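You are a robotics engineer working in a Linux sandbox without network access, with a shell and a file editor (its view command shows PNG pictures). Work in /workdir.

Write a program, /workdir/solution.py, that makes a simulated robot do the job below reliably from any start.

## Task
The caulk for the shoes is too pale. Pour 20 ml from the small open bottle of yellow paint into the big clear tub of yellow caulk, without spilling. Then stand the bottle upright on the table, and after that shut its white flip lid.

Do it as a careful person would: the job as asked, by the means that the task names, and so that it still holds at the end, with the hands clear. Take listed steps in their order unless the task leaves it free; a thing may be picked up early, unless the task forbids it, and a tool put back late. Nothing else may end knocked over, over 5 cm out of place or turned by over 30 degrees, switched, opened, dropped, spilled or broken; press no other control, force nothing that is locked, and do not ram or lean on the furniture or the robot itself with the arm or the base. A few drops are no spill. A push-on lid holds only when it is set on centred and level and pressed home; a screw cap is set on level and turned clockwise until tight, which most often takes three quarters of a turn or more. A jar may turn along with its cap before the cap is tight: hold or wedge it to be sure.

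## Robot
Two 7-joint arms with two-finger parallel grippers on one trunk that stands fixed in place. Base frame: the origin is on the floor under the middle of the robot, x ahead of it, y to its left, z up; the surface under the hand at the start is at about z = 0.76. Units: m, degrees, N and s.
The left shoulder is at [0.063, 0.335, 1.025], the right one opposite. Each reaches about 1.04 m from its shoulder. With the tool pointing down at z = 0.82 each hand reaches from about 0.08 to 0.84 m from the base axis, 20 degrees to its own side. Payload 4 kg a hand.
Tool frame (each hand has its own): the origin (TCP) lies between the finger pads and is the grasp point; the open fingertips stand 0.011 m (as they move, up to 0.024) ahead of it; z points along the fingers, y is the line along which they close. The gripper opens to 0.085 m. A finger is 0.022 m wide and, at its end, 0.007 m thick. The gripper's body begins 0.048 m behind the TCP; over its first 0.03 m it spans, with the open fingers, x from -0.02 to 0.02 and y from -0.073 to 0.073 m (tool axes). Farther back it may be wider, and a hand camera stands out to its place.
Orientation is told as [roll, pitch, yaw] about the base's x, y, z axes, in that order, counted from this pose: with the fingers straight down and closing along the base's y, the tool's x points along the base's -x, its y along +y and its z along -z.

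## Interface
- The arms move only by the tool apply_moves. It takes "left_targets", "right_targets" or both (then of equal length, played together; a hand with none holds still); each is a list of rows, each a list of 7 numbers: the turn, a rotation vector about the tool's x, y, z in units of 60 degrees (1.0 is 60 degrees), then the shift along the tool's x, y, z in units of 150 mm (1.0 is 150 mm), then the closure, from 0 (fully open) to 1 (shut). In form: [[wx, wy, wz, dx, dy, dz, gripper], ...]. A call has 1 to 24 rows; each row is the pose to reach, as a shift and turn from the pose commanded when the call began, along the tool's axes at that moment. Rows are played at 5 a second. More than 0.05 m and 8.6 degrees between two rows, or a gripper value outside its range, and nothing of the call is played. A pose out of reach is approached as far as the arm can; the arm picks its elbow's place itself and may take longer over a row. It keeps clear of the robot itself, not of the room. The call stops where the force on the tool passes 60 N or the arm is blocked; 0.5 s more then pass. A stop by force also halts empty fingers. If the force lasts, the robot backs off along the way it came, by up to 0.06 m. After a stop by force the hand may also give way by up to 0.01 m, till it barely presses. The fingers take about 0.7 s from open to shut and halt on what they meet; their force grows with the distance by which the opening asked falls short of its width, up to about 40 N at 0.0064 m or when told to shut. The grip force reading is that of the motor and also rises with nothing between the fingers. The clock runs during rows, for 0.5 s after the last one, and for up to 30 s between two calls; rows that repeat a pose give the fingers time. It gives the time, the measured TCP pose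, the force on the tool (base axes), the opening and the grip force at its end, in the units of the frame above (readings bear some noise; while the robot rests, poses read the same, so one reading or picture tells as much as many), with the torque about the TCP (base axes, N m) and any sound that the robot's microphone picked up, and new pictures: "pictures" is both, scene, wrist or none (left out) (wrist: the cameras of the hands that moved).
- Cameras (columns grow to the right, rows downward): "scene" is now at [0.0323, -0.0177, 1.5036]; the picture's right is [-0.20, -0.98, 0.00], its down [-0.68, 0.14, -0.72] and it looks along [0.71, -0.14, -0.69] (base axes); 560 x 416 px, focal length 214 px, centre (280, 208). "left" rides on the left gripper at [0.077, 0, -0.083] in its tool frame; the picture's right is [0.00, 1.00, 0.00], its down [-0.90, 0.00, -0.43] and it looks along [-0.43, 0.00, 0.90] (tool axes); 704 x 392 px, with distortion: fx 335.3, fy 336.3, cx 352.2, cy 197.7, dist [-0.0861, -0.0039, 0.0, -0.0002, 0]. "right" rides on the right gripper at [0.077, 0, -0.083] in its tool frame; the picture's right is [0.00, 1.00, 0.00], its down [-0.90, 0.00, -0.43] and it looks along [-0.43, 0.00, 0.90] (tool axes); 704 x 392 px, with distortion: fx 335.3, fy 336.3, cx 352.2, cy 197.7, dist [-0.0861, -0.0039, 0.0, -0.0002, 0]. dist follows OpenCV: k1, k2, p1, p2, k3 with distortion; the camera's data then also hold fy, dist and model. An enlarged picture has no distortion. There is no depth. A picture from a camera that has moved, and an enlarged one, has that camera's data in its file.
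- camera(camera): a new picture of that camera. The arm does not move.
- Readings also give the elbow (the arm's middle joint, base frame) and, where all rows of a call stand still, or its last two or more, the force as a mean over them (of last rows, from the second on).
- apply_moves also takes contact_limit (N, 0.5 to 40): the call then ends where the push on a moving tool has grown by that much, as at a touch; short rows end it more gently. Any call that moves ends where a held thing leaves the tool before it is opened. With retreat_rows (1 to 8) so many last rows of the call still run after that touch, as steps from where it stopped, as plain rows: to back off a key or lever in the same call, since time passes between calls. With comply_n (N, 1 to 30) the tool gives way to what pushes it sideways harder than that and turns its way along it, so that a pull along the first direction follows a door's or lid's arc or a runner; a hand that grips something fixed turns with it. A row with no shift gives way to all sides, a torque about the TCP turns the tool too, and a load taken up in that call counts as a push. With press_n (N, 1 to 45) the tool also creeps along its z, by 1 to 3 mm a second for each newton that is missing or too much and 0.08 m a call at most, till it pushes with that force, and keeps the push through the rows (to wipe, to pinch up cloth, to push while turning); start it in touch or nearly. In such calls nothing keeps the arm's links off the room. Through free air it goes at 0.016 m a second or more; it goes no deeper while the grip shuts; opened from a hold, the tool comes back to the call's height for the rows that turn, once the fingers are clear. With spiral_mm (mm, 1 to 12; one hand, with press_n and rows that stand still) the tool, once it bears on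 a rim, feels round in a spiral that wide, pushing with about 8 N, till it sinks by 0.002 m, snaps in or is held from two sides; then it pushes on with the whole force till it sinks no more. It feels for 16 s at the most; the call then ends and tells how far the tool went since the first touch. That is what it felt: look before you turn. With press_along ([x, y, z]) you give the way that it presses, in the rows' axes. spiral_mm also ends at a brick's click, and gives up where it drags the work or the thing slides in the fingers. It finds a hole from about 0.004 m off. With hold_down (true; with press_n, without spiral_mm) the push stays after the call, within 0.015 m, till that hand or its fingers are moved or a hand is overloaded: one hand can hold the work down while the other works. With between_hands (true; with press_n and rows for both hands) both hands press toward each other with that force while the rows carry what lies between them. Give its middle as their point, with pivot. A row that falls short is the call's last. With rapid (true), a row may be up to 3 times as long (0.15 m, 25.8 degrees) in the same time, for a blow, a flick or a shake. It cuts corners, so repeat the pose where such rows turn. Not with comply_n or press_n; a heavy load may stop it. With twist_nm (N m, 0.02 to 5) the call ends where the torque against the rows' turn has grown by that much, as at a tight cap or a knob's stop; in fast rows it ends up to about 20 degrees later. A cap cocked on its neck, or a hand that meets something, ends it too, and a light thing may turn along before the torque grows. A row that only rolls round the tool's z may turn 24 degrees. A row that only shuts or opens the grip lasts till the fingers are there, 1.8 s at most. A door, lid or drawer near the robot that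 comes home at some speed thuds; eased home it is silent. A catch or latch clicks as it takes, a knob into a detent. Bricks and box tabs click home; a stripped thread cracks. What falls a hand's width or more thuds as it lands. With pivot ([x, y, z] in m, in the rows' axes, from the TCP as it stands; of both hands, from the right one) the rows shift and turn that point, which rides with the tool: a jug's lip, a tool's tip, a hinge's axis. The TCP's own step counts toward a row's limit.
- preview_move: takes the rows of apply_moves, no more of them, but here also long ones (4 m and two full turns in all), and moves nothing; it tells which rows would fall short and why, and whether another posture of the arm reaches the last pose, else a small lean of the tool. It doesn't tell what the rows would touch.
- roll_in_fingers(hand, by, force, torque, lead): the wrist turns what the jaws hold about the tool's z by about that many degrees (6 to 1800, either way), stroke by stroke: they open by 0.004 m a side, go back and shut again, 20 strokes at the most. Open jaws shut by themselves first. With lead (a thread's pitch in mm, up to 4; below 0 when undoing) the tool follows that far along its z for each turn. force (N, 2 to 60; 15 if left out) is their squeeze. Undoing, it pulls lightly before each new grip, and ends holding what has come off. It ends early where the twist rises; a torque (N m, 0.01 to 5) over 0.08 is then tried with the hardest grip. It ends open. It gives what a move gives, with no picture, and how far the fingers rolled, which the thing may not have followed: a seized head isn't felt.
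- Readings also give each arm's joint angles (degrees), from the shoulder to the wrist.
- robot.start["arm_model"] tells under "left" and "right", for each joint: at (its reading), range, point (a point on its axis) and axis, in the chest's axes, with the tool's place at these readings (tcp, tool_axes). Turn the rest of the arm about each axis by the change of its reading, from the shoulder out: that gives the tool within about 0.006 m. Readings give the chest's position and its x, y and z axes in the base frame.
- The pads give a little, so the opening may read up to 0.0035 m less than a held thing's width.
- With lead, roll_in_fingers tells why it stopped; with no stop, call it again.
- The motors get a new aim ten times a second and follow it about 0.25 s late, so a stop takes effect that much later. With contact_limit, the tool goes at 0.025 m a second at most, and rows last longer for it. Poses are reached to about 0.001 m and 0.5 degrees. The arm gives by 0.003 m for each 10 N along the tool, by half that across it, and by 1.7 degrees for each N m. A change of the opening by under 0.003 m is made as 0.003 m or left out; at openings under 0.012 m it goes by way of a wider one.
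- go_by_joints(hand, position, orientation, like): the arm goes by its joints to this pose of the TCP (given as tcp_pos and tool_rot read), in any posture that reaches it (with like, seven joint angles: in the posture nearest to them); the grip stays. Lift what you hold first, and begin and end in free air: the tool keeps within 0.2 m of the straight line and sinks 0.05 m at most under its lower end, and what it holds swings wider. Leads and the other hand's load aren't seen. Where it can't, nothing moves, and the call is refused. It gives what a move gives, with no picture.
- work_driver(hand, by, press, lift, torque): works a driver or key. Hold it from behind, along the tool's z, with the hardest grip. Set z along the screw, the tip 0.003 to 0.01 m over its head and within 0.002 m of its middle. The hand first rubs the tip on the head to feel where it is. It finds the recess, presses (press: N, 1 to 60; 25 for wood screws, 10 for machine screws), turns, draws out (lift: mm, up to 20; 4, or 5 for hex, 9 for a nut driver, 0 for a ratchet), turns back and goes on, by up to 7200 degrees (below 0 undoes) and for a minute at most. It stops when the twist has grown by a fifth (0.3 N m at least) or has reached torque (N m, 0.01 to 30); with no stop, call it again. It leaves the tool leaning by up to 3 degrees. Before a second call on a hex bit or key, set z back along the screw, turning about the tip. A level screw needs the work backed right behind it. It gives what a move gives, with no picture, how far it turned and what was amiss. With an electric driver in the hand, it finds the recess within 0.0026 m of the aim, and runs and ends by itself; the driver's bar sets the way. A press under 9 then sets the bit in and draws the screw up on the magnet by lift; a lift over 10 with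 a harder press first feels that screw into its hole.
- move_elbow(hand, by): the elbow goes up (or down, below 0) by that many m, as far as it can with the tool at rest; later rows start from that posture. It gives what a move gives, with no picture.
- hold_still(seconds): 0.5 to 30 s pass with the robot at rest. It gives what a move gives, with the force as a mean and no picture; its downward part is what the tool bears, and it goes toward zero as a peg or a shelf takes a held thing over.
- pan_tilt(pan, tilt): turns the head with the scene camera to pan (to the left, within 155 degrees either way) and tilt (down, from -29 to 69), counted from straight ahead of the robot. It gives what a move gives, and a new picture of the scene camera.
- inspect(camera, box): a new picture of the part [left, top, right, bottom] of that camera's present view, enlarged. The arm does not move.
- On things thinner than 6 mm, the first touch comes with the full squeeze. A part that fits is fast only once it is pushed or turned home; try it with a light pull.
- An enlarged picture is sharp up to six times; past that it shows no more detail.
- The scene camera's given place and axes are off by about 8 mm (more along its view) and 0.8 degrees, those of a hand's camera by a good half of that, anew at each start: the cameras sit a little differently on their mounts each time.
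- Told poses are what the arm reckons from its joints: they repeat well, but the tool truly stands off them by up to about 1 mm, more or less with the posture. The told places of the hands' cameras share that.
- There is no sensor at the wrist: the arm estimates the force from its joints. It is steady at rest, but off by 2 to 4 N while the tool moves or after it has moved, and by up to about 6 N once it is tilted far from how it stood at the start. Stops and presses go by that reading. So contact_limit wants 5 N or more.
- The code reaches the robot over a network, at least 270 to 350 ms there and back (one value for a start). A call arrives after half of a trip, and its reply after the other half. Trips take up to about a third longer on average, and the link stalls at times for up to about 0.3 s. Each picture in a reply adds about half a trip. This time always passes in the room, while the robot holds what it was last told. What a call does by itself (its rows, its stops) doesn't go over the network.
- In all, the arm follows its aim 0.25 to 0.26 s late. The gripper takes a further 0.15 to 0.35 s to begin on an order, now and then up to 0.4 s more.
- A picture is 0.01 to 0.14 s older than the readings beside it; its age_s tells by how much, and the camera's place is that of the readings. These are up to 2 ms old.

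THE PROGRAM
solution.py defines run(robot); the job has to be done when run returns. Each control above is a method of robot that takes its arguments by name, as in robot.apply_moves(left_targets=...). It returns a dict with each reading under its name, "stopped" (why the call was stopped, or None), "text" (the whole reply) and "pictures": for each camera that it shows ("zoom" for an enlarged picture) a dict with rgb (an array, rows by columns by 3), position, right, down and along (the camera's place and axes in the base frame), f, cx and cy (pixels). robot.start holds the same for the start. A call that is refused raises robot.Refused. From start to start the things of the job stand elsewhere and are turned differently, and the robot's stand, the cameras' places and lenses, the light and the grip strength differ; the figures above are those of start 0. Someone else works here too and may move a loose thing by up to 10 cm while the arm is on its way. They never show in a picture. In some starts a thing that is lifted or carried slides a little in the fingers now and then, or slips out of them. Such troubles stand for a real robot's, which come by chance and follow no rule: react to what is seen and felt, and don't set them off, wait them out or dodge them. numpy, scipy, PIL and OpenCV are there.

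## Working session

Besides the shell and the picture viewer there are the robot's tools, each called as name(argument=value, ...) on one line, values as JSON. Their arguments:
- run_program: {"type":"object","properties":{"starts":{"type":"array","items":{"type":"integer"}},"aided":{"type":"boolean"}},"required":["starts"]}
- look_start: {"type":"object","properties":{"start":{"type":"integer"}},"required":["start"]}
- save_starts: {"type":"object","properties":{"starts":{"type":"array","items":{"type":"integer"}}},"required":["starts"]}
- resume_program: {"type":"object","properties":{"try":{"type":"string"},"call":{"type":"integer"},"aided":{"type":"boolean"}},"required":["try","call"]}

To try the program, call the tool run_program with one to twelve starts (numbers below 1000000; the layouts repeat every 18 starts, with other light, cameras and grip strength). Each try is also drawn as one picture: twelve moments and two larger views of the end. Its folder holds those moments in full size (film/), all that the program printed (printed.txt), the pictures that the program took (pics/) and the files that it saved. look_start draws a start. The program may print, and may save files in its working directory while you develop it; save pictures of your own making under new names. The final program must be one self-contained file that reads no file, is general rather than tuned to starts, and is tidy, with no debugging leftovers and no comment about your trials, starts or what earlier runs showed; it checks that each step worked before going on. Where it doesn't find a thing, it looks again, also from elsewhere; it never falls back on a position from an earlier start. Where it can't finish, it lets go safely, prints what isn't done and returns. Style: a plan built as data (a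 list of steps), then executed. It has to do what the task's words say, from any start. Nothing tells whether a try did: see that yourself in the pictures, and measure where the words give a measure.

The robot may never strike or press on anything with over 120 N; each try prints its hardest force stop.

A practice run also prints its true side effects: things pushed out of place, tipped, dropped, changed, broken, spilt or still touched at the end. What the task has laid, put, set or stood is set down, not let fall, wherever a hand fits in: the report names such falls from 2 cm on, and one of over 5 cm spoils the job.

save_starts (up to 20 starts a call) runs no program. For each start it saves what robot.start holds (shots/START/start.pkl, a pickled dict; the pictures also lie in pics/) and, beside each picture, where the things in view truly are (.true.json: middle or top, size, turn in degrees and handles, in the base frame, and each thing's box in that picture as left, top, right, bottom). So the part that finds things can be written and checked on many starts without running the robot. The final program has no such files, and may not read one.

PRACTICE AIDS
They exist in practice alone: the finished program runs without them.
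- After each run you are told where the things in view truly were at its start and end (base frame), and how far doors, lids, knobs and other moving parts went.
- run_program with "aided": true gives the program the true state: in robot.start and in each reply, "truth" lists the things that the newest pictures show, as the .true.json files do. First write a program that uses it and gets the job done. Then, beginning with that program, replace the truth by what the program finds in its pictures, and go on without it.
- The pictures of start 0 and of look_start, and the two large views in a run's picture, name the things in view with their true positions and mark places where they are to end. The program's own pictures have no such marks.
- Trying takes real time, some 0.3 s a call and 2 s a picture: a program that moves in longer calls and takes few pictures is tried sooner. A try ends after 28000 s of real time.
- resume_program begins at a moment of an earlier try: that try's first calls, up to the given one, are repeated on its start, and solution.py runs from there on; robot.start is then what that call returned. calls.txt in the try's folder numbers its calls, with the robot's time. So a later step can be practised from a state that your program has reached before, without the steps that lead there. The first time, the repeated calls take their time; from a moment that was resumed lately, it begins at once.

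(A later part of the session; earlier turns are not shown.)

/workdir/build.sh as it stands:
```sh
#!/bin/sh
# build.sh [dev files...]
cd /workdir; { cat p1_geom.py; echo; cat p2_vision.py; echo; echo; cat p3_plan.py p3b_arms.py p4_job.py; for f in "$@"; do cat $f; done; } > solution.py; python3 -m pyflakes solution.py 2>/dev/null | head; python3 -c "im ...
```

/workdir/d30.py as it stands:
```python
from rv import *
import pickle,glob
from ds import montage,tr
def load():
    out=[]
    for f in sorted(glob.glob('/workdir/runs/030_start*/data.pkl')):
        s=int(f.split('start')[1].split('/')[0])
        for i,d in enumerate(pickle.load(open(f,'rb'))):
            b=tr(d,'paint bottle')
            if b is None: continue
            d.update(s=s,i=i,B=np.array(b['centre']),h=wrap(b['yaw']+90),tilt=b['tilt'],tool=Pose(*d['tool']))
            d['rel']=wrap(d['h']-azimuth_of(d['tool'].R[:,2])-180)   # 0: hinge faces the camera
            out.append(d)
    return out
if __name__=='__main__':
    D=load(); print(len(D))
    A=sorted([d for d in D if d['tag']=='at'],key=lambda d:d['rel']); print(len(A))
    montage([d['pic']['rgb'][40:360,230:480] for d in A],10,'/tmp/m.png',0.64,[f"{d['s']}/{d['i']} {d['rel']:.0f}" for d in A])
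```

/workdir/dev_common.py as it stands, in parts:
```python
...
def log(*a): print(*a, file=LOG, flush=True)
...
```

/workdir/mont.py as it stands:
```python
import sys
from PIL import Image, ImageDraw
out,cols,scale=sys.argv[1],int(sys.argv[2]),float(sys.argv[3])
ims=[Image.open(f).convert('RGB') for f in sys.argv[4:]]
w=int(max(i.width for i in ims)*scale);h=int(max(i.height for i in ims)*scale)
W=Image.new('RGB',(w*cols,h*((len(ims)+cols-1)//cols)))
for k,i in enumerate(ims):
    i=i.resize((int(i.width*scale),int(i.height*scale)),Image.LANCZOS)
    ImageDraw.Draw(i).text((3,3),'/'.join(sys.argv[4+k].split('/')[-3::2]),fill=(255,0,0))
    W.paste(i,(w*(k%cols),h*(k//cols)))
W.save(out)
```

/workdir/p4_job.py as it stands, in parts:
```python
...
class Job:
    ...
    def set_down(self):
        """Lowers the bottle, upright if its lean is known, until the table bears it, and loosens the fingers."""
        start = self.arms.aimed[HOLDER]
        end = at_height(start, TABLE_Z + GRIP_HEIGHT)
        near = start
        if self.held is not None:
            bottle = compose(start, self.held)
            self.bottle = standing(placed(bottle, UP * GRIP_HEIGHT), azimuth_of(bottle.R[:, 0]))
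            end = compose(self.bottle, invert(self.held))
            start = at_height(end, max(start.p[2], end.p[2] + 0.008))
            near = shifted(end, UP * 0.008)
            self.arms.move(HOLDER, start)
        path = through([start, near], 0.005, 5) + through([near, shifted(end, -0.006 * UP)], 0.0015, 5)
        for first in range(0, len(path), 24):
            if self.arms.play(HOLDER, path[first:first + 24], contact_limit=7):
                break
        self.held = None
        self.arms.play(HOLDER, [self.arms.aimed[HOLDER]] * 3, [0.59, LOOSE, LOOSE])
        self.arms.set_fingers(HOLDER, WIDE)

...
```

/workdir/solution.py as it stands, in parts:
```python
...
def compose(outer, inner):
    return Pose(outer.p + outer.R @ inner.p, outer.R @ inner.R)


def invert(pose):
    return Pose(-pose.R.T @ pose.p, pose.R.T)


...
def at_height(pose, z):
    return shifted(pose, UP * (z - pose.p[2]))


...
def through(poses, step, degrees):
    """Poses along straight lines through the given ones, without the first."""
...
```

run_program(starts=[200,201,202,203,204,205,206,207,209,211], aided=true)

```text
start 200: the program ran to its end; ended at 286 s after 164 calls; force stops 0; side effects: none; picture: runs/034_start200/film.png
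truly, at the start (base frame, m): paint bottle middle [0.813, -0.089, 0.811], turned 132.0 degrees; ice cream tub middle [0.454, -0.108, 0.828], turned -139.0 degrees; craft table top [0.71, -0.075, 0.76], turned -90.0 degrees; flip lid middle [0.794, -0.107, 0.872], turned to 128.0 degrees (shut 0.0, open 150.0)
truly, at the end (base frame, m): paint bottle middle [0.529, 0.099, 0.811], turned 130.0 degrees; ice cream tub middle [0.454, -0.108, 0.828], turned -139.0 degrees; craft table top [0.71, -0.075, 0.76], turned -90.0 degrees; flip lid middle [0.529, 0.099, 0.865], turned to -0.0 degrees (shut 0.0, open 150.0); gun trigger middle [0.643, 0.265, 0.779], turned to -0.0 degrees (shut 0.0, open 42.0); caulking gun middle [0.701, 0.235, 0.782], turned -43.0 degrees; plunger rod middle [0.662, 0.323, 0.789], slid to 0.1072 (shut 0.0, open 0.2); release tab middle [0.643, 0.339, 0.789], turned to -0.0 degrees (shut 0.0, open 10.0); half-used caulk cartridge middle [0.784, 0.205, 0.788], turned -44.0 degrees
truly, parts that move: flip lid turns from 0 (shut) to 150 (open) degrees: 128 at the start, -0 to 128.2 on the way, -0 at the end; shoe strap turns from -58 (shut) to 70 (open) degrees: -58 at the start, -58 to -58 on the way, -58 at the end; release tab turns from 0 (shut) to 10 (open) degrees: -0 at the start, -0 to -0 on the way, -0 at the end; plunger rod slides from 0 (shut) to 200 (open) mm: 107.2 at the start, 107.2 to 107.2 on the way, 107.2 at the end; gun trigger turns from 0 (shut) to 42 (open) degrees: -0 at the start, -0 to -0 on the way, -0 at the end; shoe strap turns from -58 (shut) to 70 (open) degrees: -58 at the start, -58 to -58 on the way, -58 at the end; shoe strap turns from -58 (shut) to 70 (open) degrees: -58 at the start, -58 to -58 on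 the way, -58 at the end
Could not see on which side the lid hangs yet: found no safe way to see the lid.
Could not weigh the bottle yet: the bottle does not stand where it was seen before.
Could not shut the lid yet: the bottle does not stand where it was seen before.
Poured 20.0 ml, by weight.
The bottle stands upright with its lid shut.

start 201: the program ran to its end; ended at 395 s after 241 calls; force stops 0; side effects: none; picture: runs/034_start201/film.png
truly, at the start (base frame, m): paint bottle middle [0.744, 0.016, 0.811], turned 69.0 degrees; ice cream tub middle [0.575, -0.001, 0.828], turned 172.0 degrees; craft table top [0.71, -0.025, 0.76], turned -90.0 degrees; flip lid middle [0.72, 0.025, 0.872], turned to 128.0 degrees (shut 0.0, open 150.0)
truly, at the end (base frame, m): paint bottle middle [0.499, 0.142, 0.811], turned 133.0 degrees; ice cream tub middle [0.575, -0.001, 0.828], turned 172.0 degrees; craft table top [0.71, -0.025, 0.76], turned -90.0 degrees; flip lid middle [0.499, 0.142, 0.865], turned to -0.0 degrees (shut 0.0, open 150.0); gun trigger middle [0.643, 0.315, 0.779], turned to -0.0 degrees (shut 0.0, open 42.0); caulking gun middle [0.701, 0.285, 0.782], turned -43.0 degrees; release tab middle [0.643, 0.389, 0.789], turned to -0.0 degrees (shut 0.0, open 10.0); plunger rod middle [0.662, 0.373, 0.789], slid to 0.1072 (shut 0.0, open 0.2); half-used caulk cartridge middle [0.784, 0.255, 0.788], turned -44.0 degrees
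truly, parts that move: flip lid turns from 0 (shut) to 150 (open) degrees: 128 at the start, -0 to 128.3 on the way, -0 at the end; shoe strap turns from -58 (shut) to 70 (open) degrees: -58 at the start, -58 to -58 on the way, -58 at the end; release tab turns from 0 (shut) to 10 (open) degrees: -0 at the start, -0 to -0 on the way, -0 at the end; plunger rod slides from 0 (shut) to 200 (open) mm: 107.2 at the start, 107.2 to 107.2 on the way, 107.2 at the end; gun trigger turns from 0 (shut) to 42 (open) degrees: -0 at the start, -0 to -0 on the way, -0 at the end
Could not see on which side the lid hangs yet: found no safe way to see the lid.
Could not bring the bottle to a clear spot yet: found no safe way to carry the bottle to a clear spot.
Could not weigh the bottle yet: the bottle does not stand where it was seen before.
Could not shut the lid yet: found no safe way to steady the bottle.
Poured 20.0 ml, by weight.
The bottle stands upright with its lid shut.

start 202: the program ran to its end; ended at 311 s after 167 calls; force stops 0; side effects: none; picture: runs/034_start202/film.png
truly, at the start (base frame, m): paint bottle middle [0.761, -0.04, 0.811], turned 155.0 degrees; ice cream tub middle [0.559, -0.031, 0.828], turned -144.0 degrees; craft table top [0.71, -0.025, 0.76], turned -90.0 degrees; flip lid middle [0.75, -0.064, 0.872], turned to 128.0 degrees (shut 0.0, open 150.0)
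truly, at the end (base frame, m): paint bottle middle [0.542, 0.135, 0.811], turned 139.0 degrees; ice cream tub middle [0.559, -0.031, 0.828], turned -144.0 degrees; craft table top [0.71, -0.025, 0.76], turned -90.0 degrees; flip lid middle [0.542, 0.135, 0.865], turned to -0.0 degrees (shut 0.0, open 150.0); gun trigger middle [0.643, 0.315, 0.779], turned to -0.0 degrees (shut 0.0, open 42.0); caulking gun middle [0.701, 0.285, 0.782], turned -43.0 degrees; plunger rod middle [0.662, 0.373, 0.789], slid to 0.1072 (shut 0.0, open 0.2); release tab middle [0.643, 0.389, 0.789], turned to -0.0 degrees (shut 0.0, open 10.0); half-used caulk cartridge middle [0.784, 0.255, 0.788], turned -44.0 degrees
truly, parts that move: flip lid turns from 0 (shut) to 150 (open) degrees: 128 at the start, -0 to 128.3 on the way, -0 at the end; shoe strap turns from -58 (shut) to 70 (open) degrees: -58 at the start, -58 to -58 on the way, -58 at the end; release tab turns from 0 (shut) to 10 (open) degrees: -0 at the start, -0 to -0 on the way, -0 at the end; plunger rod slides from 0 (shut) to 200 (open) mm: 107.2 at the start, 107.2 to 107.2 on the way, 107.2 at the end; gun trigger turns from 0 (shut) to 42 (open) degrees: -0 at the start, -0 to -0 on the way, -0 at the end; shoe strap turns from -58 (shut) to 70 (open) degrees: -58 at the start, -58 to -58 on the way, -58 at the end; shoe strap turns from -58 (shut) to 70 (open) degrees: -58 at the start, -58 to -58 on the way, -58 at the end
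Could not see on which side the lid hangs yet: found no safe way to see the lid.
Could not bring the bottle to a clear spot yet: found no safe way to carry the bottle to a clear spot.
Could not shut the lid yet: found no safe way to steady the bottle.
Poured 20.0 ml, by weight.
The bottle stands upright with its lid shut.

start 203: the program ran to its end; ended at 378 s after 244 calls; force stops 0; side effects: none; picture: runs/034_start203/film.png
truly, at the start (base frame, m): paint bottle middle [0.64, 0.039, 0.811], turned 84.0 degrees; ice cream tub middle [0.49, -0.019, 0.828], turned -154.0 degrees; craft table top [0.71, -0.025, 0.76], turned -90.0 degrees; flip lid middle [0.614, 0.042, 0.872], turned to 128.0 degrees (shut 0.0, open 150.0)
truly, at the end (base frame, m): paint bottle middle [0.588, 0.184, 0.811], turned 133.0 degrees; ice cream tub middle [0.49, -0.019, 0.828], turned -154.0 degrees; craft table top [0.71, -0.025, 0.76], turned -90.0 degrees; flip lid middle [0.588, 0.184, 0.865], turned to -0.0 degrees (shut 0.0, open 150.0); gun trigger middle [0.643, 0.315, 0.779], turned to -0.0 degrees (shut 0.0, open 42.0); caulking gun middle [0.701, 0.285, 0.782], turned -43.0 degrees; plunger rod middle [0.662, 0.373, 0.789], slid to 0.1072 (shut 0.0, open 0.2); release tab middle [0.643, 0.389, 0.789], turned to -0.0 degrees (shut 0.0, open 10.0); half-used caulk cartridge middle [0.784, 0.255, 0.788], turned -44.0 degrees; hot glue stick middle [0.712, 0.602, 0.843], turned -29.0 degrees; hot glue stick middle [0.7, 0.608, 0.843], turned -29.0 degrees
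truly, parts that move: flip lid turns from 0 (shut) to 150 (open) degrees: 128 at the start, -0 to 128.3 on the way, -0 at the end; shoe strap turns from -58 (shut) to 70 (open) degrees: -58 at the start, -58 to -58 on the way, -58 at the end; release tab turns from 0 (shut) to 10 (open) degrees: -0 at the start, -0 to -0 on the way, -0 at the end; plunger rod slides from 0 (shut) to 200 (open) mm: 107.2 at the start, 107.2 to 107.2 on the way, 107.2 at the end; gun trigger turns from 0 (shut) to 42 (open) degrees: -0 at the start, -0 to -0 on the way, -0 at the end
Could not see on which side the lid hangs yet: the bottle does not stand where it was seen before.
Could not pour 20 ml into the tub yet: the tub does not stand where it was seen before.
Could not pour 20 ml into the tub yet: the bottle slid in the fingers.
Could not shut the lid yet: the bottle does not stand where it was seen before.
Poured 20.0 ml, by weight.
The bottle stands upright with its lid shut.

start 204: the program ran to its end; ended at 249 s after 142 calls; force stops 0; side effects: none; picture: runs/034_start204/film.png
truly, at the start (base frame, m): paint bottle middle [0.663, 0.087, 0.811], turned 170.0 degrees; ice cream tub middle [0.353, 0.021, 0.828], turned -12.0 degrees; craft table top [0.71, -0.025, 0.76], turned -90.0 degrees; flip lid middle [0.659, 0.061, 0.872], turned to 128.0 degrees (shut 0.0, open 150.0); plastic spatula middle [0.62, -0.233, 0.764], turned 27.0 degrees; shoe strap middle [0.795, -0.196, 0.892], turned to -58.0 degrees (shut -58.0, open 70.0)
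truly, at the end (base frame, m): paint bottle middle [0.665, 0.08, 0.811], turned 177.0 degrees; ice cream tub middle [0.353, 0.021, 0.828], turned -12.0 degrees; craft table top [0.71, -0.025, 0.76], turned -90.0 degrees; flip lid middle [0.665, 0.081, 0.865], turned to -0.0 degrees (shut 0.0, open 150.0); caulked platform shoe middle [0.791, -0.187, 0.866], turned -66.0 degrees; caulking gun middle [0.701, 0.285, 0.782], turned -43.0 degrees; gun trigger middle [0.643, 0.315, 0.779], turned to -0.0 degrees (shut 0.0, open 42.0); half-used caulk cartridge middle [0.784, 0.255, 0.788], turned -44.0 degrees; plunger rod middle [0.662, 0.373, 0.789], slid to 0.1072 (shut 0.0, open 0.2); release tab middle [0.643, 0.389, 0.789], turned to -0.0 degrees (shut 0.0, open 10.0); clear square lid middle [0.86, 0.08, 0.763], turned -68.0 degrees; plastic spatula middle [0.62, -0.233, 0.764], turned 27.0 degrees; jar cap middle [0.967, -0.002, 0.825], turned -88.0 degrees; plastic spoon middle [0.883, 0.125, 0.766], turned -20.0 degrees; square bead jar middle [0.967, -0.002, 0.794], turned -88.0 degrees
truly, parts that move: flip lid turns from 0 (shut) to 150 (open) degrees: 128 at the start, -0 to 128.1 on the way, -0 at the end; shoe strap turns from -58 (shut) to 70 (open) degrees: -58 at the start, -58 to -58 on the way, -58 at the end; release tab turns from 0 (shut) to 10 (open) degrees: -0 at the start, -0 to -0 on the way, -0 at the end; plunger rod slides from 0 (shut) to 200 (open) mm: 107.2 at the start, 107.2 to 107.2 on the way, 107.2 at the end; gun trigger turns from 0 (shut) to 42 (open) degrees: -0 at the start, -0 to -0 on the way, -0 at the end
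Could not see on which side the lid hangs yet: the bottle does not stand where it was seen before.
Could not weigh the bottle yet: the bottle does not stand where it was seen before.
Poured 20.0 ml, by weight.
The bottle stands upright with its lid shut.

start 205: the program ran to its end; ended at 388 s after 242 calls; force stops 0; side effects: none; picture: runs/034_start205/film.png
truly, at the start (base frame, m): paint bottle middle [0.54, -0.005, 0.811], turned -177.0 degrees; ice cream tub middle [0.345, 0.027, 0.828], turned -3.0 degrees; craft table top [0.66, -0.075, 0.76], turned -90.0 degrees; flip lid middle [0.542, -0.031, 0.872], turned to 128.0 degrees (shut 0.0, open 150.0); gun trigger middle [0.593, 0.265, 0.779], turned to -0.0 degrees (shut 0.0, open 42.0); caulking gun middle [0.651, 0.235, 0.782], turned -43.0 degrees; release tab middle [0.593, 0.339, 0.789], turned to -0.0 degrees (shut 0.0, open 10.0); plunger rod middle [0.612, 0.323, 0.789], slid to 0.1072 (shut 0.0, open 0.2); half-used caulk cartridge middle [0.734, 0.205, 0.788], turned -44.0 degrees
truly, at the end (base frame, m): paint bottle middle [0.539, 0.149, 0.811], turned 170.0 degrees; ice cream tub middle [0.345, 0.027, 0.828], turned -3.0 degrees; craft table top [0.66, -0.075, 0.76], turned -90.0 degrees; flip lid middle [0.539, 0.149, 0.865], turned to -0.0 degrees (shut 0.0, open 150.0); gun trigger middle [0.593, 0.265, 0.779], turned to -0.0 degrees (shut 0.0, open 42.0); caulking gun middle [0.651, 0.235, 0.782], turned -43.0 degrees; plunger rod middle [0.612, 0.323, 0.789], slid to 0.1072 (shut 0.0, open 0.2); release tab middle [0.593, 0.339, 0.789], turned to -0.0 degrees (shut 0.0, open 10.0); half-used caulk cartridge middle [0.734, 0.205, 0.788], turned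 -44.0 degrees; clear square lid middle [0.81, 0.03, 0.763], turned -68.0 degrees; caulked platform shoe middle [0.741, -0.237, 0.866], turned -66.0 degrees
truly, parts that move: flip lid turns from 0 (shut) to 150 (open) degrees: 128 at the start, -0 to 128.2 on the way, -0 at the end; gun trigger turns from 0 (shut) to 42 (open) degrees: -0 at the start, -0 to -0 on the way, -0 at the end; release tab turns from 0 (shut) to 10 (open) degrees: -0 at the start, -0 to -0 on the way, -0 at the end; plunger rod slides from 0 (shut) to 200 (open) mm: 107.2 at the start, 107.2 to 107.2 on the way, 107.2 at the end; shoe strap turns from -58 (shut) to 70 (open) degrees: -58 at the start, -58 to -58 on the way, -58 at the end
Could not see on which side the lid hangs yet: the bottle does not stand where it was seen before.
Could not bring the bottle to a clear spot yet: the bottle does not stand where it was seen before.
Could not weigh the bottle yet: found no safe way to pour.
Could not pour 20 ml into the tub yet: the tub does not stand where it was seen before.
Could not shut the lid yet: the bottle does not stand where it was seen before.
Poured 20.0 ml, by weight.
The bottle stands upright with its lid shut.

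start 206: the program ran to its end; ended at 462 s after 266 calls; force stops 0; side effects: none; picture: runs/034_start206/film.png
truly, at the start (base frame, m): paint bottle middle [0.729, -0.025, 0.811], turned -125.0 degrees; ice cream tub middle [0.56, -0.055, 0.828], turned 104.0 degrees; craft table top [0.71, -0.025, 0.76], turned -90.0 degrees; flip lid middle [0.75, -0.04, 0.872], turned to 128.0 degrees (shut 0.0, open 150.0)
truly, at the end (base frame, m): paint bottle middle [0.586, 0.182, 0.811], turned 178.0 degrees; ice cream tub middle [0.56, -0.055, 0.828], turned 104.0 degrees; craft table top [0.71, -0.025, 0.76], turned -90.0 degrees; flip lid middle [0.586, 0.183, 0.865], turned to -0.0 degrees (shut 0.0, open 150.0); gun trigger middle [0.643, 0.315, 0.779], turned to -0.0 degrees (shut 0.0, open 42.0); caulking gun middle [0.701, 0.285, 0.782], turned -43.0 degrees; plunger rod middle [0.662, 0.373, 0.789], slid to 0.1072 (shut 0.0, open 0.2); release tab middle [0.643, 0.389, 0.789], turned to -0.0 degrees (shut 0.0, open 10.0); half-used caulk cartridge middle [0.784, 0.255, 0.788], turned -44.0 degrees; clear square lid middle [0.86, 0.08, 0.763], turned -68.0 degrees; caulked platform shoe middle [0.791, -0.187, 0.866], turned -66.0 degrees; plastic spoon middle [0.883, 0.125, 0.766], turned -20.0 degrees
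truly, parts that move: flip lid turns from 0 (shut) to 150 (open) degrees: 128 at the start, -0 to 128.3 on the way, -0 at the end; shoe strap turns from -58 (shut) to 70 (open) degrees: -58 at the start, -58 to -58 on the way, -58 at the end; release tab turns from 0 (shut) to 10 (open) degrees: -0 at the start, -0 to -0 on the way, -0 at the end; plunger rod slides from 0 (shut) to 200 (open) mm: 107.2 at the start, 107.2 to 107.2 on the way, 107.2 at the end; gun trigger turns from 0 (shut) to 42 (open) degrees: -0 at the start, -0 to -0 on the way, -0 at the end; shoe strap turns from -58 (shut) to 70 (open) degrees: -58 at the start, -58 to -58 on the way, -58 at the end; shoe strap turns from -58 (shut) to 70 (open) degrees: -58 at the start, -58 to -58 on the way, -58 at the end
Could not see on which side the lid hangs yet: the bottle does not stand where it was seen before.
Could not bring the bottle to a clear spot yet: the bottle does not stand where it was seen before.
Could not bring the bottle to a clear spot yet: the bottle slid down to the table.
Could not weigh the bottle yet: found no safe way to pour.
Could not pour 20 ml into the tub yet: the bottle slid in the fingers.
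Could not shut the lid yet: the bottle does not stand where it was seen before.
Poured 20.0 ml, by weight.
The bottle stands upright with its lid shut.

start 207: the program ran to its end; ended at 393 s after 216 calls; force stops 0; side effects: none; picture: runs/034_start207/film.png
truly, at the start (base frame, m): paint bottle middle [0.627, -0.084, 0.811], turned -6.0 degrees; ice cream tub middle [0.361, -0.121, 0.828], turned 126.0 degrees; craft table top [0.71, -0.125, 0.76], turned -90.0 degrees; flip lid middle [0.63, -0.058, 0.872], turned to 128.0 degrees (shut 0.0, open 150.0)
truly, at the end (base frame, m): paint bottle middle [0.535, 0.097, 0.811], turned 165.0 degrees; ice cream tub middle [0.361, -0.121, 0.828], turned 126.0 degrees; craft table top [0.71, -0.125, 0.76], turned -90.0 degrees; flip lid middle [0.535, 0.098, 0.865], turned to -0.0 degrees (shut 0.0, open 150.0); gun trigger middle [0.643, 0.215, 0.779], turned to -0.0 degrees (shut 0.0, open 42.0); release tab middle [0.643, 0.289, 0.789], turned to -0.0 degrees (shut 0.0, open 10.0); caulking gun middle [0.701, 0.185, 0.782], turned -43.0 degrees; plunger rod middle [0.662, 0.273, 0.789], slid to 0.1072 (shut 0.0, open 0.2); half-used caulk cartridge middle [0.784, 0.155, 0.788], turned -44.0 degrees
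truly, parts that move: flip lid turns from 0 (shut) to 150 (open) degrees: 128 at the start, -0 to 128.2 on the way, -0 at the end; shoe strap turns from -58 (shut) to 70 (open) degrees: -58 at the start, -58 to -58 on the way, -58 at the end; release tab turns from 0 (shut) to 10 (open) degrees: -0 at the start, -0 to -0 on the way, -0 at the end; plunger rod slides from 0 (shut) to 200 (open) mm: 107.2 at the start, 107.2 to 107.2 on the way, 107.2 at the end; gun trigger turns from 0 (shut) to 42 (open) degrees: -0 at the start, -0 to -0 on the way, -0 at the end
Could not bring the bottle to a clear spot yet: the bottle does not stand where it was seen before.
Could not weigh the bottle yet: the bottle does not stand where it was seen before.
Could not pour 20 ml into the tub yet: the tub does not stand where it was seen before.
Could not shut the lid yet: the bottle does not stand where it was seen before.
Poured 20.0 ml, by weight.
The bottle stands upright with its lid shut.

start 209: the program ran to its end; ended at 312 s after 194 calls; force stops 0; side effects: none; picture: runs/034_start209/film.png
truly, at the start (base frame, m): paint bottle middle [0.763, 0.01, 0.811], turned 39.0 degrees; ice cream tub middle [0.449, -0.146, 0.828], turned -180.0 degrees; craft table top [0.76, -0.075, 0.76], turned -90.0 degrees; flip lid middle [0.747, 0.03, 0.872], turned to 128.0 degrees (shut 0.0, open 150.0); plastic spatula middle [0.67, -0.283, 0.764], turned 27.0 degrees; gun trigger middle [0.693, 0.265, 0.779], turned to -0.0 degrees (shut 0.0, open 42.0)
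truly, at the end (base frame, m): paint bottle middle [0.54, 0.1, 0.811], turned 130.0 degrees; ice cream tub middle [0.449, -0.146, 0.828], turned -180.0 degrees; craft table top [0.76, -0.075, 0.76], turned -90.0 degrees; flip lid middle [0.541, 0.1, 0.865], turned to -0.0 degrees (shut 0.0, open 150.0); gun trigger middle [0.693, 0.265, 0.779], turned to -0.0 degrees (shut 0.0, open 42.0); caulking gun middle [0.751, 0.235, 0.782], turned -43.0 degrees; release tab middle [0.693, 0.339, 0.789], turned to -0.0 degrees (shut 0.0, open 10.0); plunger rod middle [0.712, 0.323, 0.789], slid to 0.1072 (shut 0.0, open 0.2); half-used caulk cartridge middle [0.834, 0.205, 0.788], turned -43.0 degrees
truly, parts that move: flip lid turns from 0 (shut) to 150 (open) degrees: 128 at the start, -0 to 128.2 on the way, -0 at the end; gun trigger turns from 0 (shut) to 42 (open) degrees: -0 at the start, -0 to -0 on the way, -0 at the end; shoe strap turns from -58 (shut) to 70 (open) degrees: -58 at the start, -58 to -58 on the way, -58 at the end; release tab turns from 0 (shut) to 10 (open) degrees: -0 at the start, -0 to -0 on the way, -0 at the end; plunger rod slides from 0 (shut) to 200 (open) mm: 107.2 at the start, 107.2 to 107.2 on the way, 107.2 at the end
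Could not bring the bottle to a clear spot yet: the bottle does not stand where it was seen before.
Could not pour 20 ml into the tub yet: the tub does not stand where it was seen before.
Poured 20.0 ml, by weight.
The bottle stands upright with its lid shut.

start 211: the program ran to its end; ended at 281 s after 154 calls; force stops 0; side effects: none; picture: runs/034_start211/film.png
truly, at the start (base frame, m): paint bottle middle [0.8, -0.006, 0.811], turned 101.0 degrees; ice cream tub middle [0.474, 0.075, 0.828], turned -75.0 degrees; craft table top [0.76, -0.025, 0.76], turned -90.0 degrees; flip lid middle [0.775, -0.011, 0.872], turned to 128.0 degrees (shut 0.0, open 150.0)
truly, at the end (base frame, m): paint bottle middle [0.666, 0.106, 0.811], turned 135.0 degrees; ice cream tub middle [0.474, 0.075, 0.828], turned -75.0 degrees; craft table top [0.76, -0.025, 0.76], turned -90.0 degrees; flip lid middle [0.666, 0.106, 0.865], turned to -0.0 degrees (shut 0.0, open 150.0); caulking gun middle [0.751, 0.285, 0.782], turned -43.0 degrees; gun trigger middle [0.693, 0.315, 0.779], turned to -0.0 degrees (shut 0.0, open 42.0); half-used caulk cartridge middle [0.834, 0.255, 0.788], turned -43.0 degrees; plunger rod middle [0.712, 0.373, 0.789], slid to 0.1072 (shut 0.0, open 0.2); release tab middle [0.693, 0.389, 0.789], turned to -0.0 degrees (shut 0.0, open 10.0); shoe strap middle [0.845, -0.196, 0.892], turned to -58.0 degrees (shut -58.0, open 70.0); clear square lid middle [0.91, 0.08, 0.763], turned -68.0 degrees; plastic spoon middle [0.933, 0.125, 0.766], turned -19.0 degrees; caulked platform shoe middle [0.841, -0.187, 0.866], turned -66.0 degrees; plastic spatula middle [0.67, -0.233, 0.764], turned 27.0 degrees
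truly, parts that move: flip lid turns from 0 (shut) to 150 (open) degrees: 128 at the start, -0 to 128.2 on the way, -0 at the end; shoe strap turns from -58 (shut) to 70 (open) degrees: -58 at the start, -58 to -58 on the way, -58 at the end; release tab turns from 0 (shut) to 10 (open) degrees: -0 at the start, -0 to -0 on the way, -0 at the end; plunger rod slides from 0 (shut) to 200 (open) mm: 107.2 at the start, 107.2 to 107.2 on the way, 107.2 at the end; gun trigger turns from 0 (shut) to 42 (open) degrees: -0 at the start, -0 to -0 on the way, -0 at the end
Could not see on which side the lid hangs yet: the bottle does not stand where it was seen before.
Could not pour 20 ml into the tub yet: the tub does not stand where it was seen before.
Poured 20.0 ml, by weight.
The bottle stands upright with its lid shut.
```

```bash
cd /workdir; for s in 203 206; do echo == $s; cut -c1-190 runs/034_start$s/log.txt | grep -v pick; done; grep -h RECOVER runs/034_*/log.txt
```

```text
== 203
survey t 0-31 wall 57 cpu 0.4 bottle [0.644 0.036] 0 False true ([0.64, 0.039, 0.811], 174.0, 0) around None w None
   SHIFT bottle see on which side the lid hangs [-0.045  0.068  0.   ]
see_lid t 31-36 wall 17 cpu 0.6 bottle [0.599 0.104] 0 False true ([0.64, 0.039, 0.811], 174.0, 0) around None w None
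   recovered t 43.1 ([0.64, 0.039, 0.811], 0)
survey t 43-54 wall 22 cpu 0.4 bottle [0.644 0.036] 0 False true ([0.64, 0.039, 0.811], 174.0, 0) around None w None
see_lid t 54-70 wall 41 cpu 1.6 bottle [0.644 0.035] 170 True true ([0.64, 0.039, 0.811], 174.0, 0) around None w None
   SHIFT bottle bring the bottle to a clear spot [0.003 0.022 0.   ]
bring t 70-126 wall 152 cpu 17.7 bottle [0.586 0.184] -128 True true ([0.577, 0.18, 0.811], -125.0, 0) around None w None
   SHIFT bottle weigh the bottle [ 0.027 -0.032  0.   ]
weigh t 126-148 wall 42 cpu 1.6 bottle [0.582 0.177] -125 True true ([0.577, 0.18, 0.811], -125.0, 0) around -70 w 0.58
   SHIFT tub [-0.063  0.025  0.   ]
pour t 148-152 wall 7 cpu 0.0 bottle [0.582 0.177] -125 True true ([0.577, 0.18, 0.811], -125.0, 0) around -70 w 0.58
   recovered t 159.8 ([0.577, 0.18, 0.811], 0)
survey t 160-172 wall 23 cpu 0.4 bottle [0.576 0.176] -125 True true ([0.577, 0.18, 0.811], -125.0, 0) around None w 0.58
pour t 172-193 wall 60 cpu 3.6 bottle [0.583 0.176] -126 True true ([0.581, 0.181, 0.811], -138.0, 1) around -70 w 0.58
   recovered t 210.2 ([0.581, 0.182, 0.811], 0)
survey t 210-222 wall 26 cpu 0.4 bottle [0.58  0.176] -126 True true ([0.581, 0.182, 0.811], -138.0, 0) around None w 0.58
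pour t 222-286 wall 218 cpu 9.4 bottle [0.59 0.18] -139 True true ([0.585, 0.184, 0.811], -137.0, 0) around -70 w None
weigh t 286-286 wall 0 cpu 0.0 bottle [0.59 0.18] -139 True true ([0.585, 0.184, 0.811], -137.0, 0) around -70 w 0.34459999999999996
stand t 286-292 wall 11 cpu 0.4 bottle [0.591 0.176] -139 True true ([0.585, 0.184, 0.811], -137.0, 0) around None w 0.34459999999999996
   SHIFT bottle shut the lid [ 0.057 -0.05   0.   ]
shut_lid t 292-301 wall 21 cpu 0.8 bottle [0.647 0.126] -139 True true ([0.585, 0.184, 0.811], -137.0, 0) around None w 0.34459999999999996
   recovered t 307.8 ([0.585, 0.184, 0.811], 0)
survey t 308-318 wall 18 cpu 0.4 bottle [0.584 0.18 ] -139 True true ([0.585, 0.184, 0.811], -137.0, 0) around None w 0.34459999999999996
   press ([0.588, 0.184, 0.811], 0, 36.3) -> ([0.588, 0.184, 0.811], 0, -0.0) True depth 0.0087 [1.2, -1.3, 4.3] heard: click
shut_lid t 318-371 wall 121 cpu 3.1 bottle [0.589 0.178] -139 True true ([0.588, 0.184, 0.811], -137.0, 0) around -85 w 0.34459999999999996
clear_hands t 371-378 wall 14 cpu 0.3 bottle [0.592 0.177] -139 True true ([0.588, 0.184, 0.811], -137.0, 0) around None w 0.34459999999999996
== 206
survey t 0-40 wall 69 cpu 0.5 bottle [ 0.736 -0.016] 0 False true ([0.729, -0.025, 0.811], -35.0, 0) around None w None
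   SHIFT bottle see on which side the lid hangs [-0.067  0.057  0.   ]
see_lid t 40-46 wall 13 cpu 0.6 bottle [0.669 0.041] 0 False true ([0.729, -0.025, 0.811], -35.0, 0) around None w None
   recovered t 52.6 ([0.729, -0.025, 0.811], 0)
survey t 53-64 wall 23 cpu 0.4 bottle [ 0.736 -0.016] 0 False true ([0.729, -0.025, 0.811], -35.0, 0) around None w None
see_lid t 64-80 wall 34 cpu 1.5 bottle [ 0.732 -0.023] -37 True true ([0.729, -0.025, 0.811], -35.0, 0) around None w None
   SHIFT bottle bring the bottle to a clear spot [-0.044  0.09   0.   ]
bring t 80-96 wall 36 cpu 6.3 bottle [0.688 0.066] -37 True true ([0.729, -0.025, 0.811], -35.0, 0) around None w None
   recovered t 101.5 ([0.729, -0.025, 0.811], 0)
survey t 102-116 wall 33 cpu 0.4 bottle [ 0.736 -0.016] -37 True true ([0.729, -0.025, 0.811], -35.0, 0) around None w None
   grip t 140.8 z 0.8271 (array([ 0.729, -0.021,  0.812]), 7) ([0.731, -0.023, 0.813], 10) 0.0304
bring t 116-141 wall 62 cpu 9.5 bottle [ 0.731 -0.022] -31 True true ([0.731, -0.023, 0.813], -33.0, 10) around -55 w None
   recovered t 158.1 ([0.733, -0.025, 0.811], 0)
survey t 158-170 wall 25 cpu 0.4 bottle [ 0.74  -0.016] -31 True true ([0.733, -0.025, 0.811], -33.0, 0) around None w None
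bring t 170-220 wall 126 cpu 13.1 bottle [0.583 0.179] -60 True true ([0.58, 0.177, 0.811], -61.0, 0) around None w None
bring t 220-262 wall 95 cpu 8.2 bottle [0.584 0.179] -105 True true ([0.581, 0.177, 0.811], -107.0, 0) around None w None
   SHIFT bottle weigh the bottle [0.071 0.056 0.   ]
weigh t 262-262 wall 0 cpu 0.0 bottle [0.655 0.236] -105 True true ([0.581, 0.177, 0.811], -107.0, 0) around None w None
   recovered t 268.0 ([0.581, 0.177, 0.811], 0)
survey t 268-280 wall 29 cpu 0.4 bottle [0.584 0.184] -105 True true ([0.581, 0.177, 0.811], -107.0, 0) around None w None
weigh t 280-291 wall 25 cpu 2.1 bottle [0.583 0.179] -105 True true ([0.581, 0.177, 0.811], -107.0, 0) around -70 w 0.58
   grip t 301.7 z 0.8348 (array([0.579, 0.188, 0.816]), 16) ([0.583, 0.178, 0.816], 0) 0.0312
   grip t 304.3 z 0.8555 (array([0.58 , 0.188, 0.836]), 16) ([0.583, 0.178, 0.837], 0) 0.0312
   grip t 306.8 z 0.8751 (array([0.58 , 0.188, 0.856]), 16) ([0.583, 0.178, 0.856], 0) 0.0312
   grip t 309.4 z 0.8947 (array([0.579, 0.189, 0.876]), 17) ([0.583, 0.178, 0.876], 0) 0.0312
   grip t 311.9 z 0.9154 (array([0.579, 0.189, 0.897]), 18) ([0.583, 0.179, 0.897], 0) 0.0312
   grip t 327.6 z 0.9898 (array([ 0.555, -0.035,  0.97 ]), 3) ([0.556, -0.038, 0.969], 4) 0.03
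   grip t 333.6 z 0.8647 (array([0.581, 0.184, 0.842]), 4) ([0.582, 0.181, 0.844], 4) 0.03
pour t 291-334 wall 149 cpu 7.0 bottle [0.583 0.179] -106 True true ([0.582, 0.181, 0.844], -93.0, 4) around -70 w None
   recovered t 351.8 ([0.583, 0.18, 0.811], 0)
survey t 352-363 wall 41 cpu 0.4 bottle [0.588 0.188] -106 True true ([0.583, 0.18, 0.811], -93.0, 0) around None w None
weigh t 363-375 wall 50 cpu 2.2 bottle [0.585 0.183] -92 True true ([0.583, 0.18, 0.811], -93.0, 0) around -70 w 0.34459999999999996
stand t 375-381 wall 20 cpu 0.4 bottle [0.585 0.183] -92 True true ([0.583, 0.18, 0.811], -93.0, 0) around None w 0.34459999999999996
   SHIFT bottle shut the lid [ 0.056 -0.067  0.   ]
shut_lid t 381-390 wall 35 cpu 0.9 bottle [0.64  0.116] -92 True true ([0.583, 0.18, 0.811], -93.0, 0) around None w 0.34459999999999996
   recovered t 395.8 ([0.583, 0.18, 0.811], 0)
survey t 396-407 wall 44 cpu 0.4 bottle [0.588 0.188] -92 True true ([0.583, 0.18, 0.811], -93.0, 0) around None w 0.34459999999999996
   press ([0.586, 0.182, 0.811], 0, 29.4) -> ([0.586, 0.183, 0.811], 1, -0.0) True depth 0.0083 [-0.4, -3.5, 7.8] heard: click
shut_lid t 407-455 wall 212 cpu 3.6 bottle [0.585 0.183] -93 True true ([0.586, 0.182, 0.811], -92.0, 0) around -55 w 0.34459999999999996
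clear_hands t 455-462 wall 19 cpu 0.4 bottle [0.587 0.186] -93 True true ([0.586, 0.182, 0.811], -92.0, 0) around None w 0.34459999999999996
```

```bash
cd /workdir && cat t20.py; ls runs/034_start206/pics | head -12; grep camera runs/034_start206/calls.txt | awk '$2>290 && $2<335' | tr '\n' ';'; python3 - <<'E'
import json,glob
for f in sorted(glob.glob('/workdir/runs/034_start206/pics/*_left.json'))[45:75]:
    j=json.load(open(f)); print(f[-13:], [round(x,3) for x in j['position']], j.get('time_s'), end=' | ')
print(j.keys())
E
```

```text
from d30 import *
import time,sys

D=load(); K={(d['s'],d['i']):d for d in D}
o=[]
for d in D:
    if d['tag']!='shut' or (d['s'],d['i']+1) not in K: continue
    l=K[d['s'],d['i']+1]; v=View(d['pic']); seen=find_top(v,standing(d['B'],d['h']),UP,30); t=d['tool']
    first=compose(invert(t),find_top(v,seen,t.R[:,1],24)); firstB=compose(invert(t),seen)
    t=l['tool']; v=View(l['pic']); now=find_top(v,compose(t,first),t.R[:,1],24)
    def ch(first,now):
        if now is None: return 'NONE'
        c=compose(invert(first),compose(invert(t),now)); return '%.0f %.0f'%(lean_of(c),1000*np.linalg.norm(placed(c,UP*GRIP_HEIGHT)-UP*GRIP_HEIGHT))
    o.append(f"{d['s']}/{d['i']} t{l['tilt']} {ch(first,now)}")
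print(' | '.join(o))
000_left.json
000_left.png
000_right.json
000_right.png
000_scene.json
000_scene.png
003_right.json
003_right.png
004_right.json
004_right.png
005_right.json
005_right.png
162 291.2 s camera;164 295.1 s camera;165 295.7 s camera;168 298.9 s camera;170 302.1 s camera;172 304.6 s camera;174 307.2 s camera;176 309.7 s camera;178 312.3 s camera;180 315.1 s camera;182 319.6 s camera;183 320.2 s camera;184 320.7 s camera;185 321.9 s camera;186 322.4 s camera;189 328.0 s camera;192 333.9 s camera;183_left.json [0.55, 0.276, 1.015] None | 185_left.json [0.549, 0.273, 0.96] None | 187_left.json [0.571, 0.211, 0.922] None | 194_left.json [0.572, 0.211, 0.922] None | 196_left.json [0.571, 0.211, 0.943] None | 198_left.json [0.571, 0.211, 0.963] None | 200_left.json [0.572, 0.211, 0.983] None | 202_left.json [0.571, 0.211, 1.002] None | 205_left.json [0.571, 0.211, 1.023] None | 207_left.json [0.571, 0.211, 1.098] None | 209_left.json [0.556, -0.005, 1.097] None | 210_left.json [0.556, -0.005, 1.097] None | 211_left.json [0.556, -0.005, 1.097] None | 216_left.json [0.556, -0.008, 1.098] None | 220_left.json [0.572, 0.21, 0.973] None | 234_left.json [0.634, 0.429, 1.209] None | 236_left.json [0.486, 0.289, 1.21] None | 241_left.json [0.554, 0.28, 1.015] None | 243_left.json [0.551, 0.276, 0.96] None | 245_left.json [0.574, 0.215, 0.923] None | 249_left.json [0.548, 0.283, 0.95] None | 255_left.json [0.632, 0.214, 1.015] None | 256_left.json [0.632, 0.214, 1.015] None | 263_left.json [0.634, 0.428, 1.208] None | 266_left.json [0.486, 0.29, 1.21] None | 271_left.json [0.532, 0.269, 1.015] None | 273_left.json [0.527, 0.265, 0.96] None | 275_left.json [0.566, 0.212, 0.922] None | 278_left.json [0.566, 0.211, 0.922] None | 279_left.json [0.566, 0.211, 0.922] None | dict_keys(['position',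 'right', 'down', 'along', 'f', 'cx', 'cy', 'fy', 'dist', 'model', 'age_s'])
```

```bash
cd /workdir && P=runs/034_start206/pics; python3 mont.py pics/m206.png 2 0.9 $P/194_left.png $P/196_left.png $P/200_left.png $P/207_left.png $P/209_left.png $P/220_left.png
```

```text
(no output)
```

View /workdir/pics/m206.png

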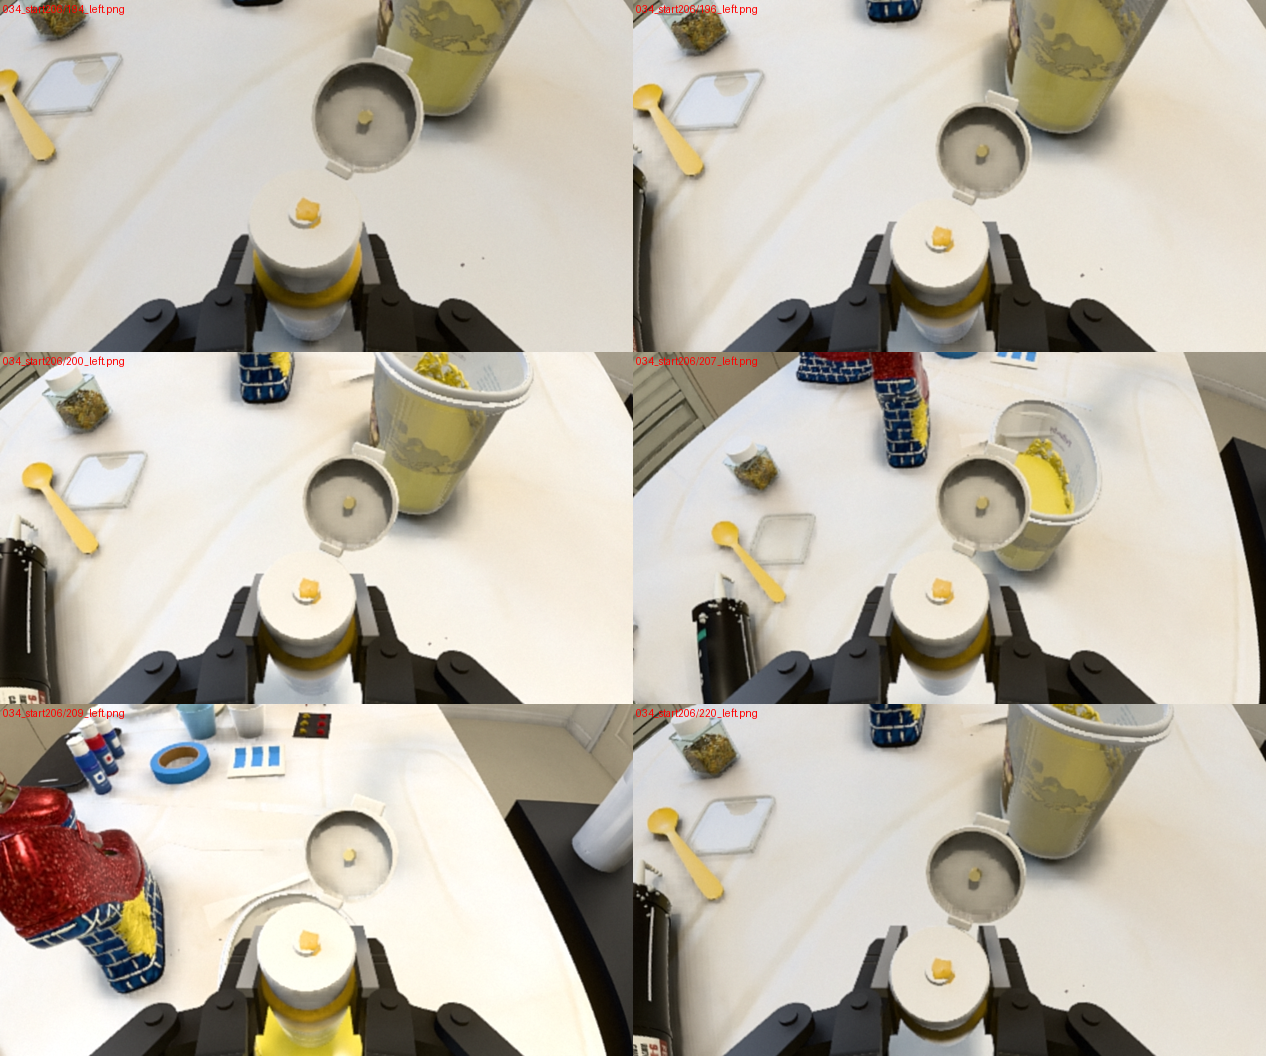

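```bash
cd /workdir && python3 - <<'E'
import glob,re
for f in sorted(glob.glob('runs/*/log.txt')):
    rows=[]
    for line in open(f):
        m=re.search(r'grip t ([\d.]+) z ([\d.]+) (None|\(array\(\[.*?\]\), (\d+)\)) (None|\(\[.*?, ([\d.]+)\], (\d+)\)) ([\d.]+)',line)
        if m and (m.group(4) is None or int(m.group(4))>=8 or (m.group(7) and int(m.group(7))>=8)): rows.append(f"z{float(m.group(2)):.2f} est {m.group(4)} true {m.group(7)} slid {1000*(float(m.group(2))-0.004-float(m.group(6) or 0)):.0f}")
    if rows: print(f[5:-8],'; '.join(rows)[:330])
E
```

```text
025_start42 z0.86 est 0 true 10 slid 8
028_start51 z0.83 est 9 true 3 slid 3; z0.86 est 6 true 9 slid 4
028_start52 z0.99 est 8 true 5 slid 12
028_start59 z0.99 est 8 true 3 slid 1; z0.99 est None true 5 slid 3
029_start20 z0.83 est 0 true 11 slid 10; z0.84 est 1 true 12 slid 19
029_start28 z0.83 est 21 true 0 slid -0
029_start55 z0.84 est 26 true 14 slid 18
031_start77 z0.83 est 11 true 0 slid 12
034_start201 z0.83 est 0 true 8 slid 6
034_start202 z0.99 est 8 true 5 slid 0
034_start206 z0.83 est 7 true 10 slid 10; z0.83 est 16 true 0 slid 15; z0.86 est 16 true 0 slid 15; z0.88 est 16 true 0 slid 15; z0.89 est 17 true 0 slid 15; z0.92 est 18 true 0 slid 14
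```

```bash
cd /workdir && python3 - <<'E'
def sub(fn, pairs):
    s=open(fn).read()
    for a,b in pairs:
        assert s.count(a)==1,(fn,a,s.count(a))
        s=s.replace(a,b)
    open(fn,'w').write(s)
sub('p4_job.py',[
('''        """Lowers the bottle, upright if its lean is known, until the table bears it, and loosens the fingers."""
''','''        """Lowers the bottle until the table bears it, and loosens the fingers.

        The hand first rights the bottle, by 10 degrees at most, as the camera judges a larger lean poorly.
        """
'''),
("""            end = compose(self.bottle, invert(self.held))
""","""            upright = compose(self.bottle, invert(self.held))
            end = through([at_height(start, upright.p[2]), upright], 1.0, 10)[0]
"""),
])
E
./build.sh; awk 'length>120' solution.py; grep -c "dev only" solution.py; python3 -c "import solution"
```

```text
0
```

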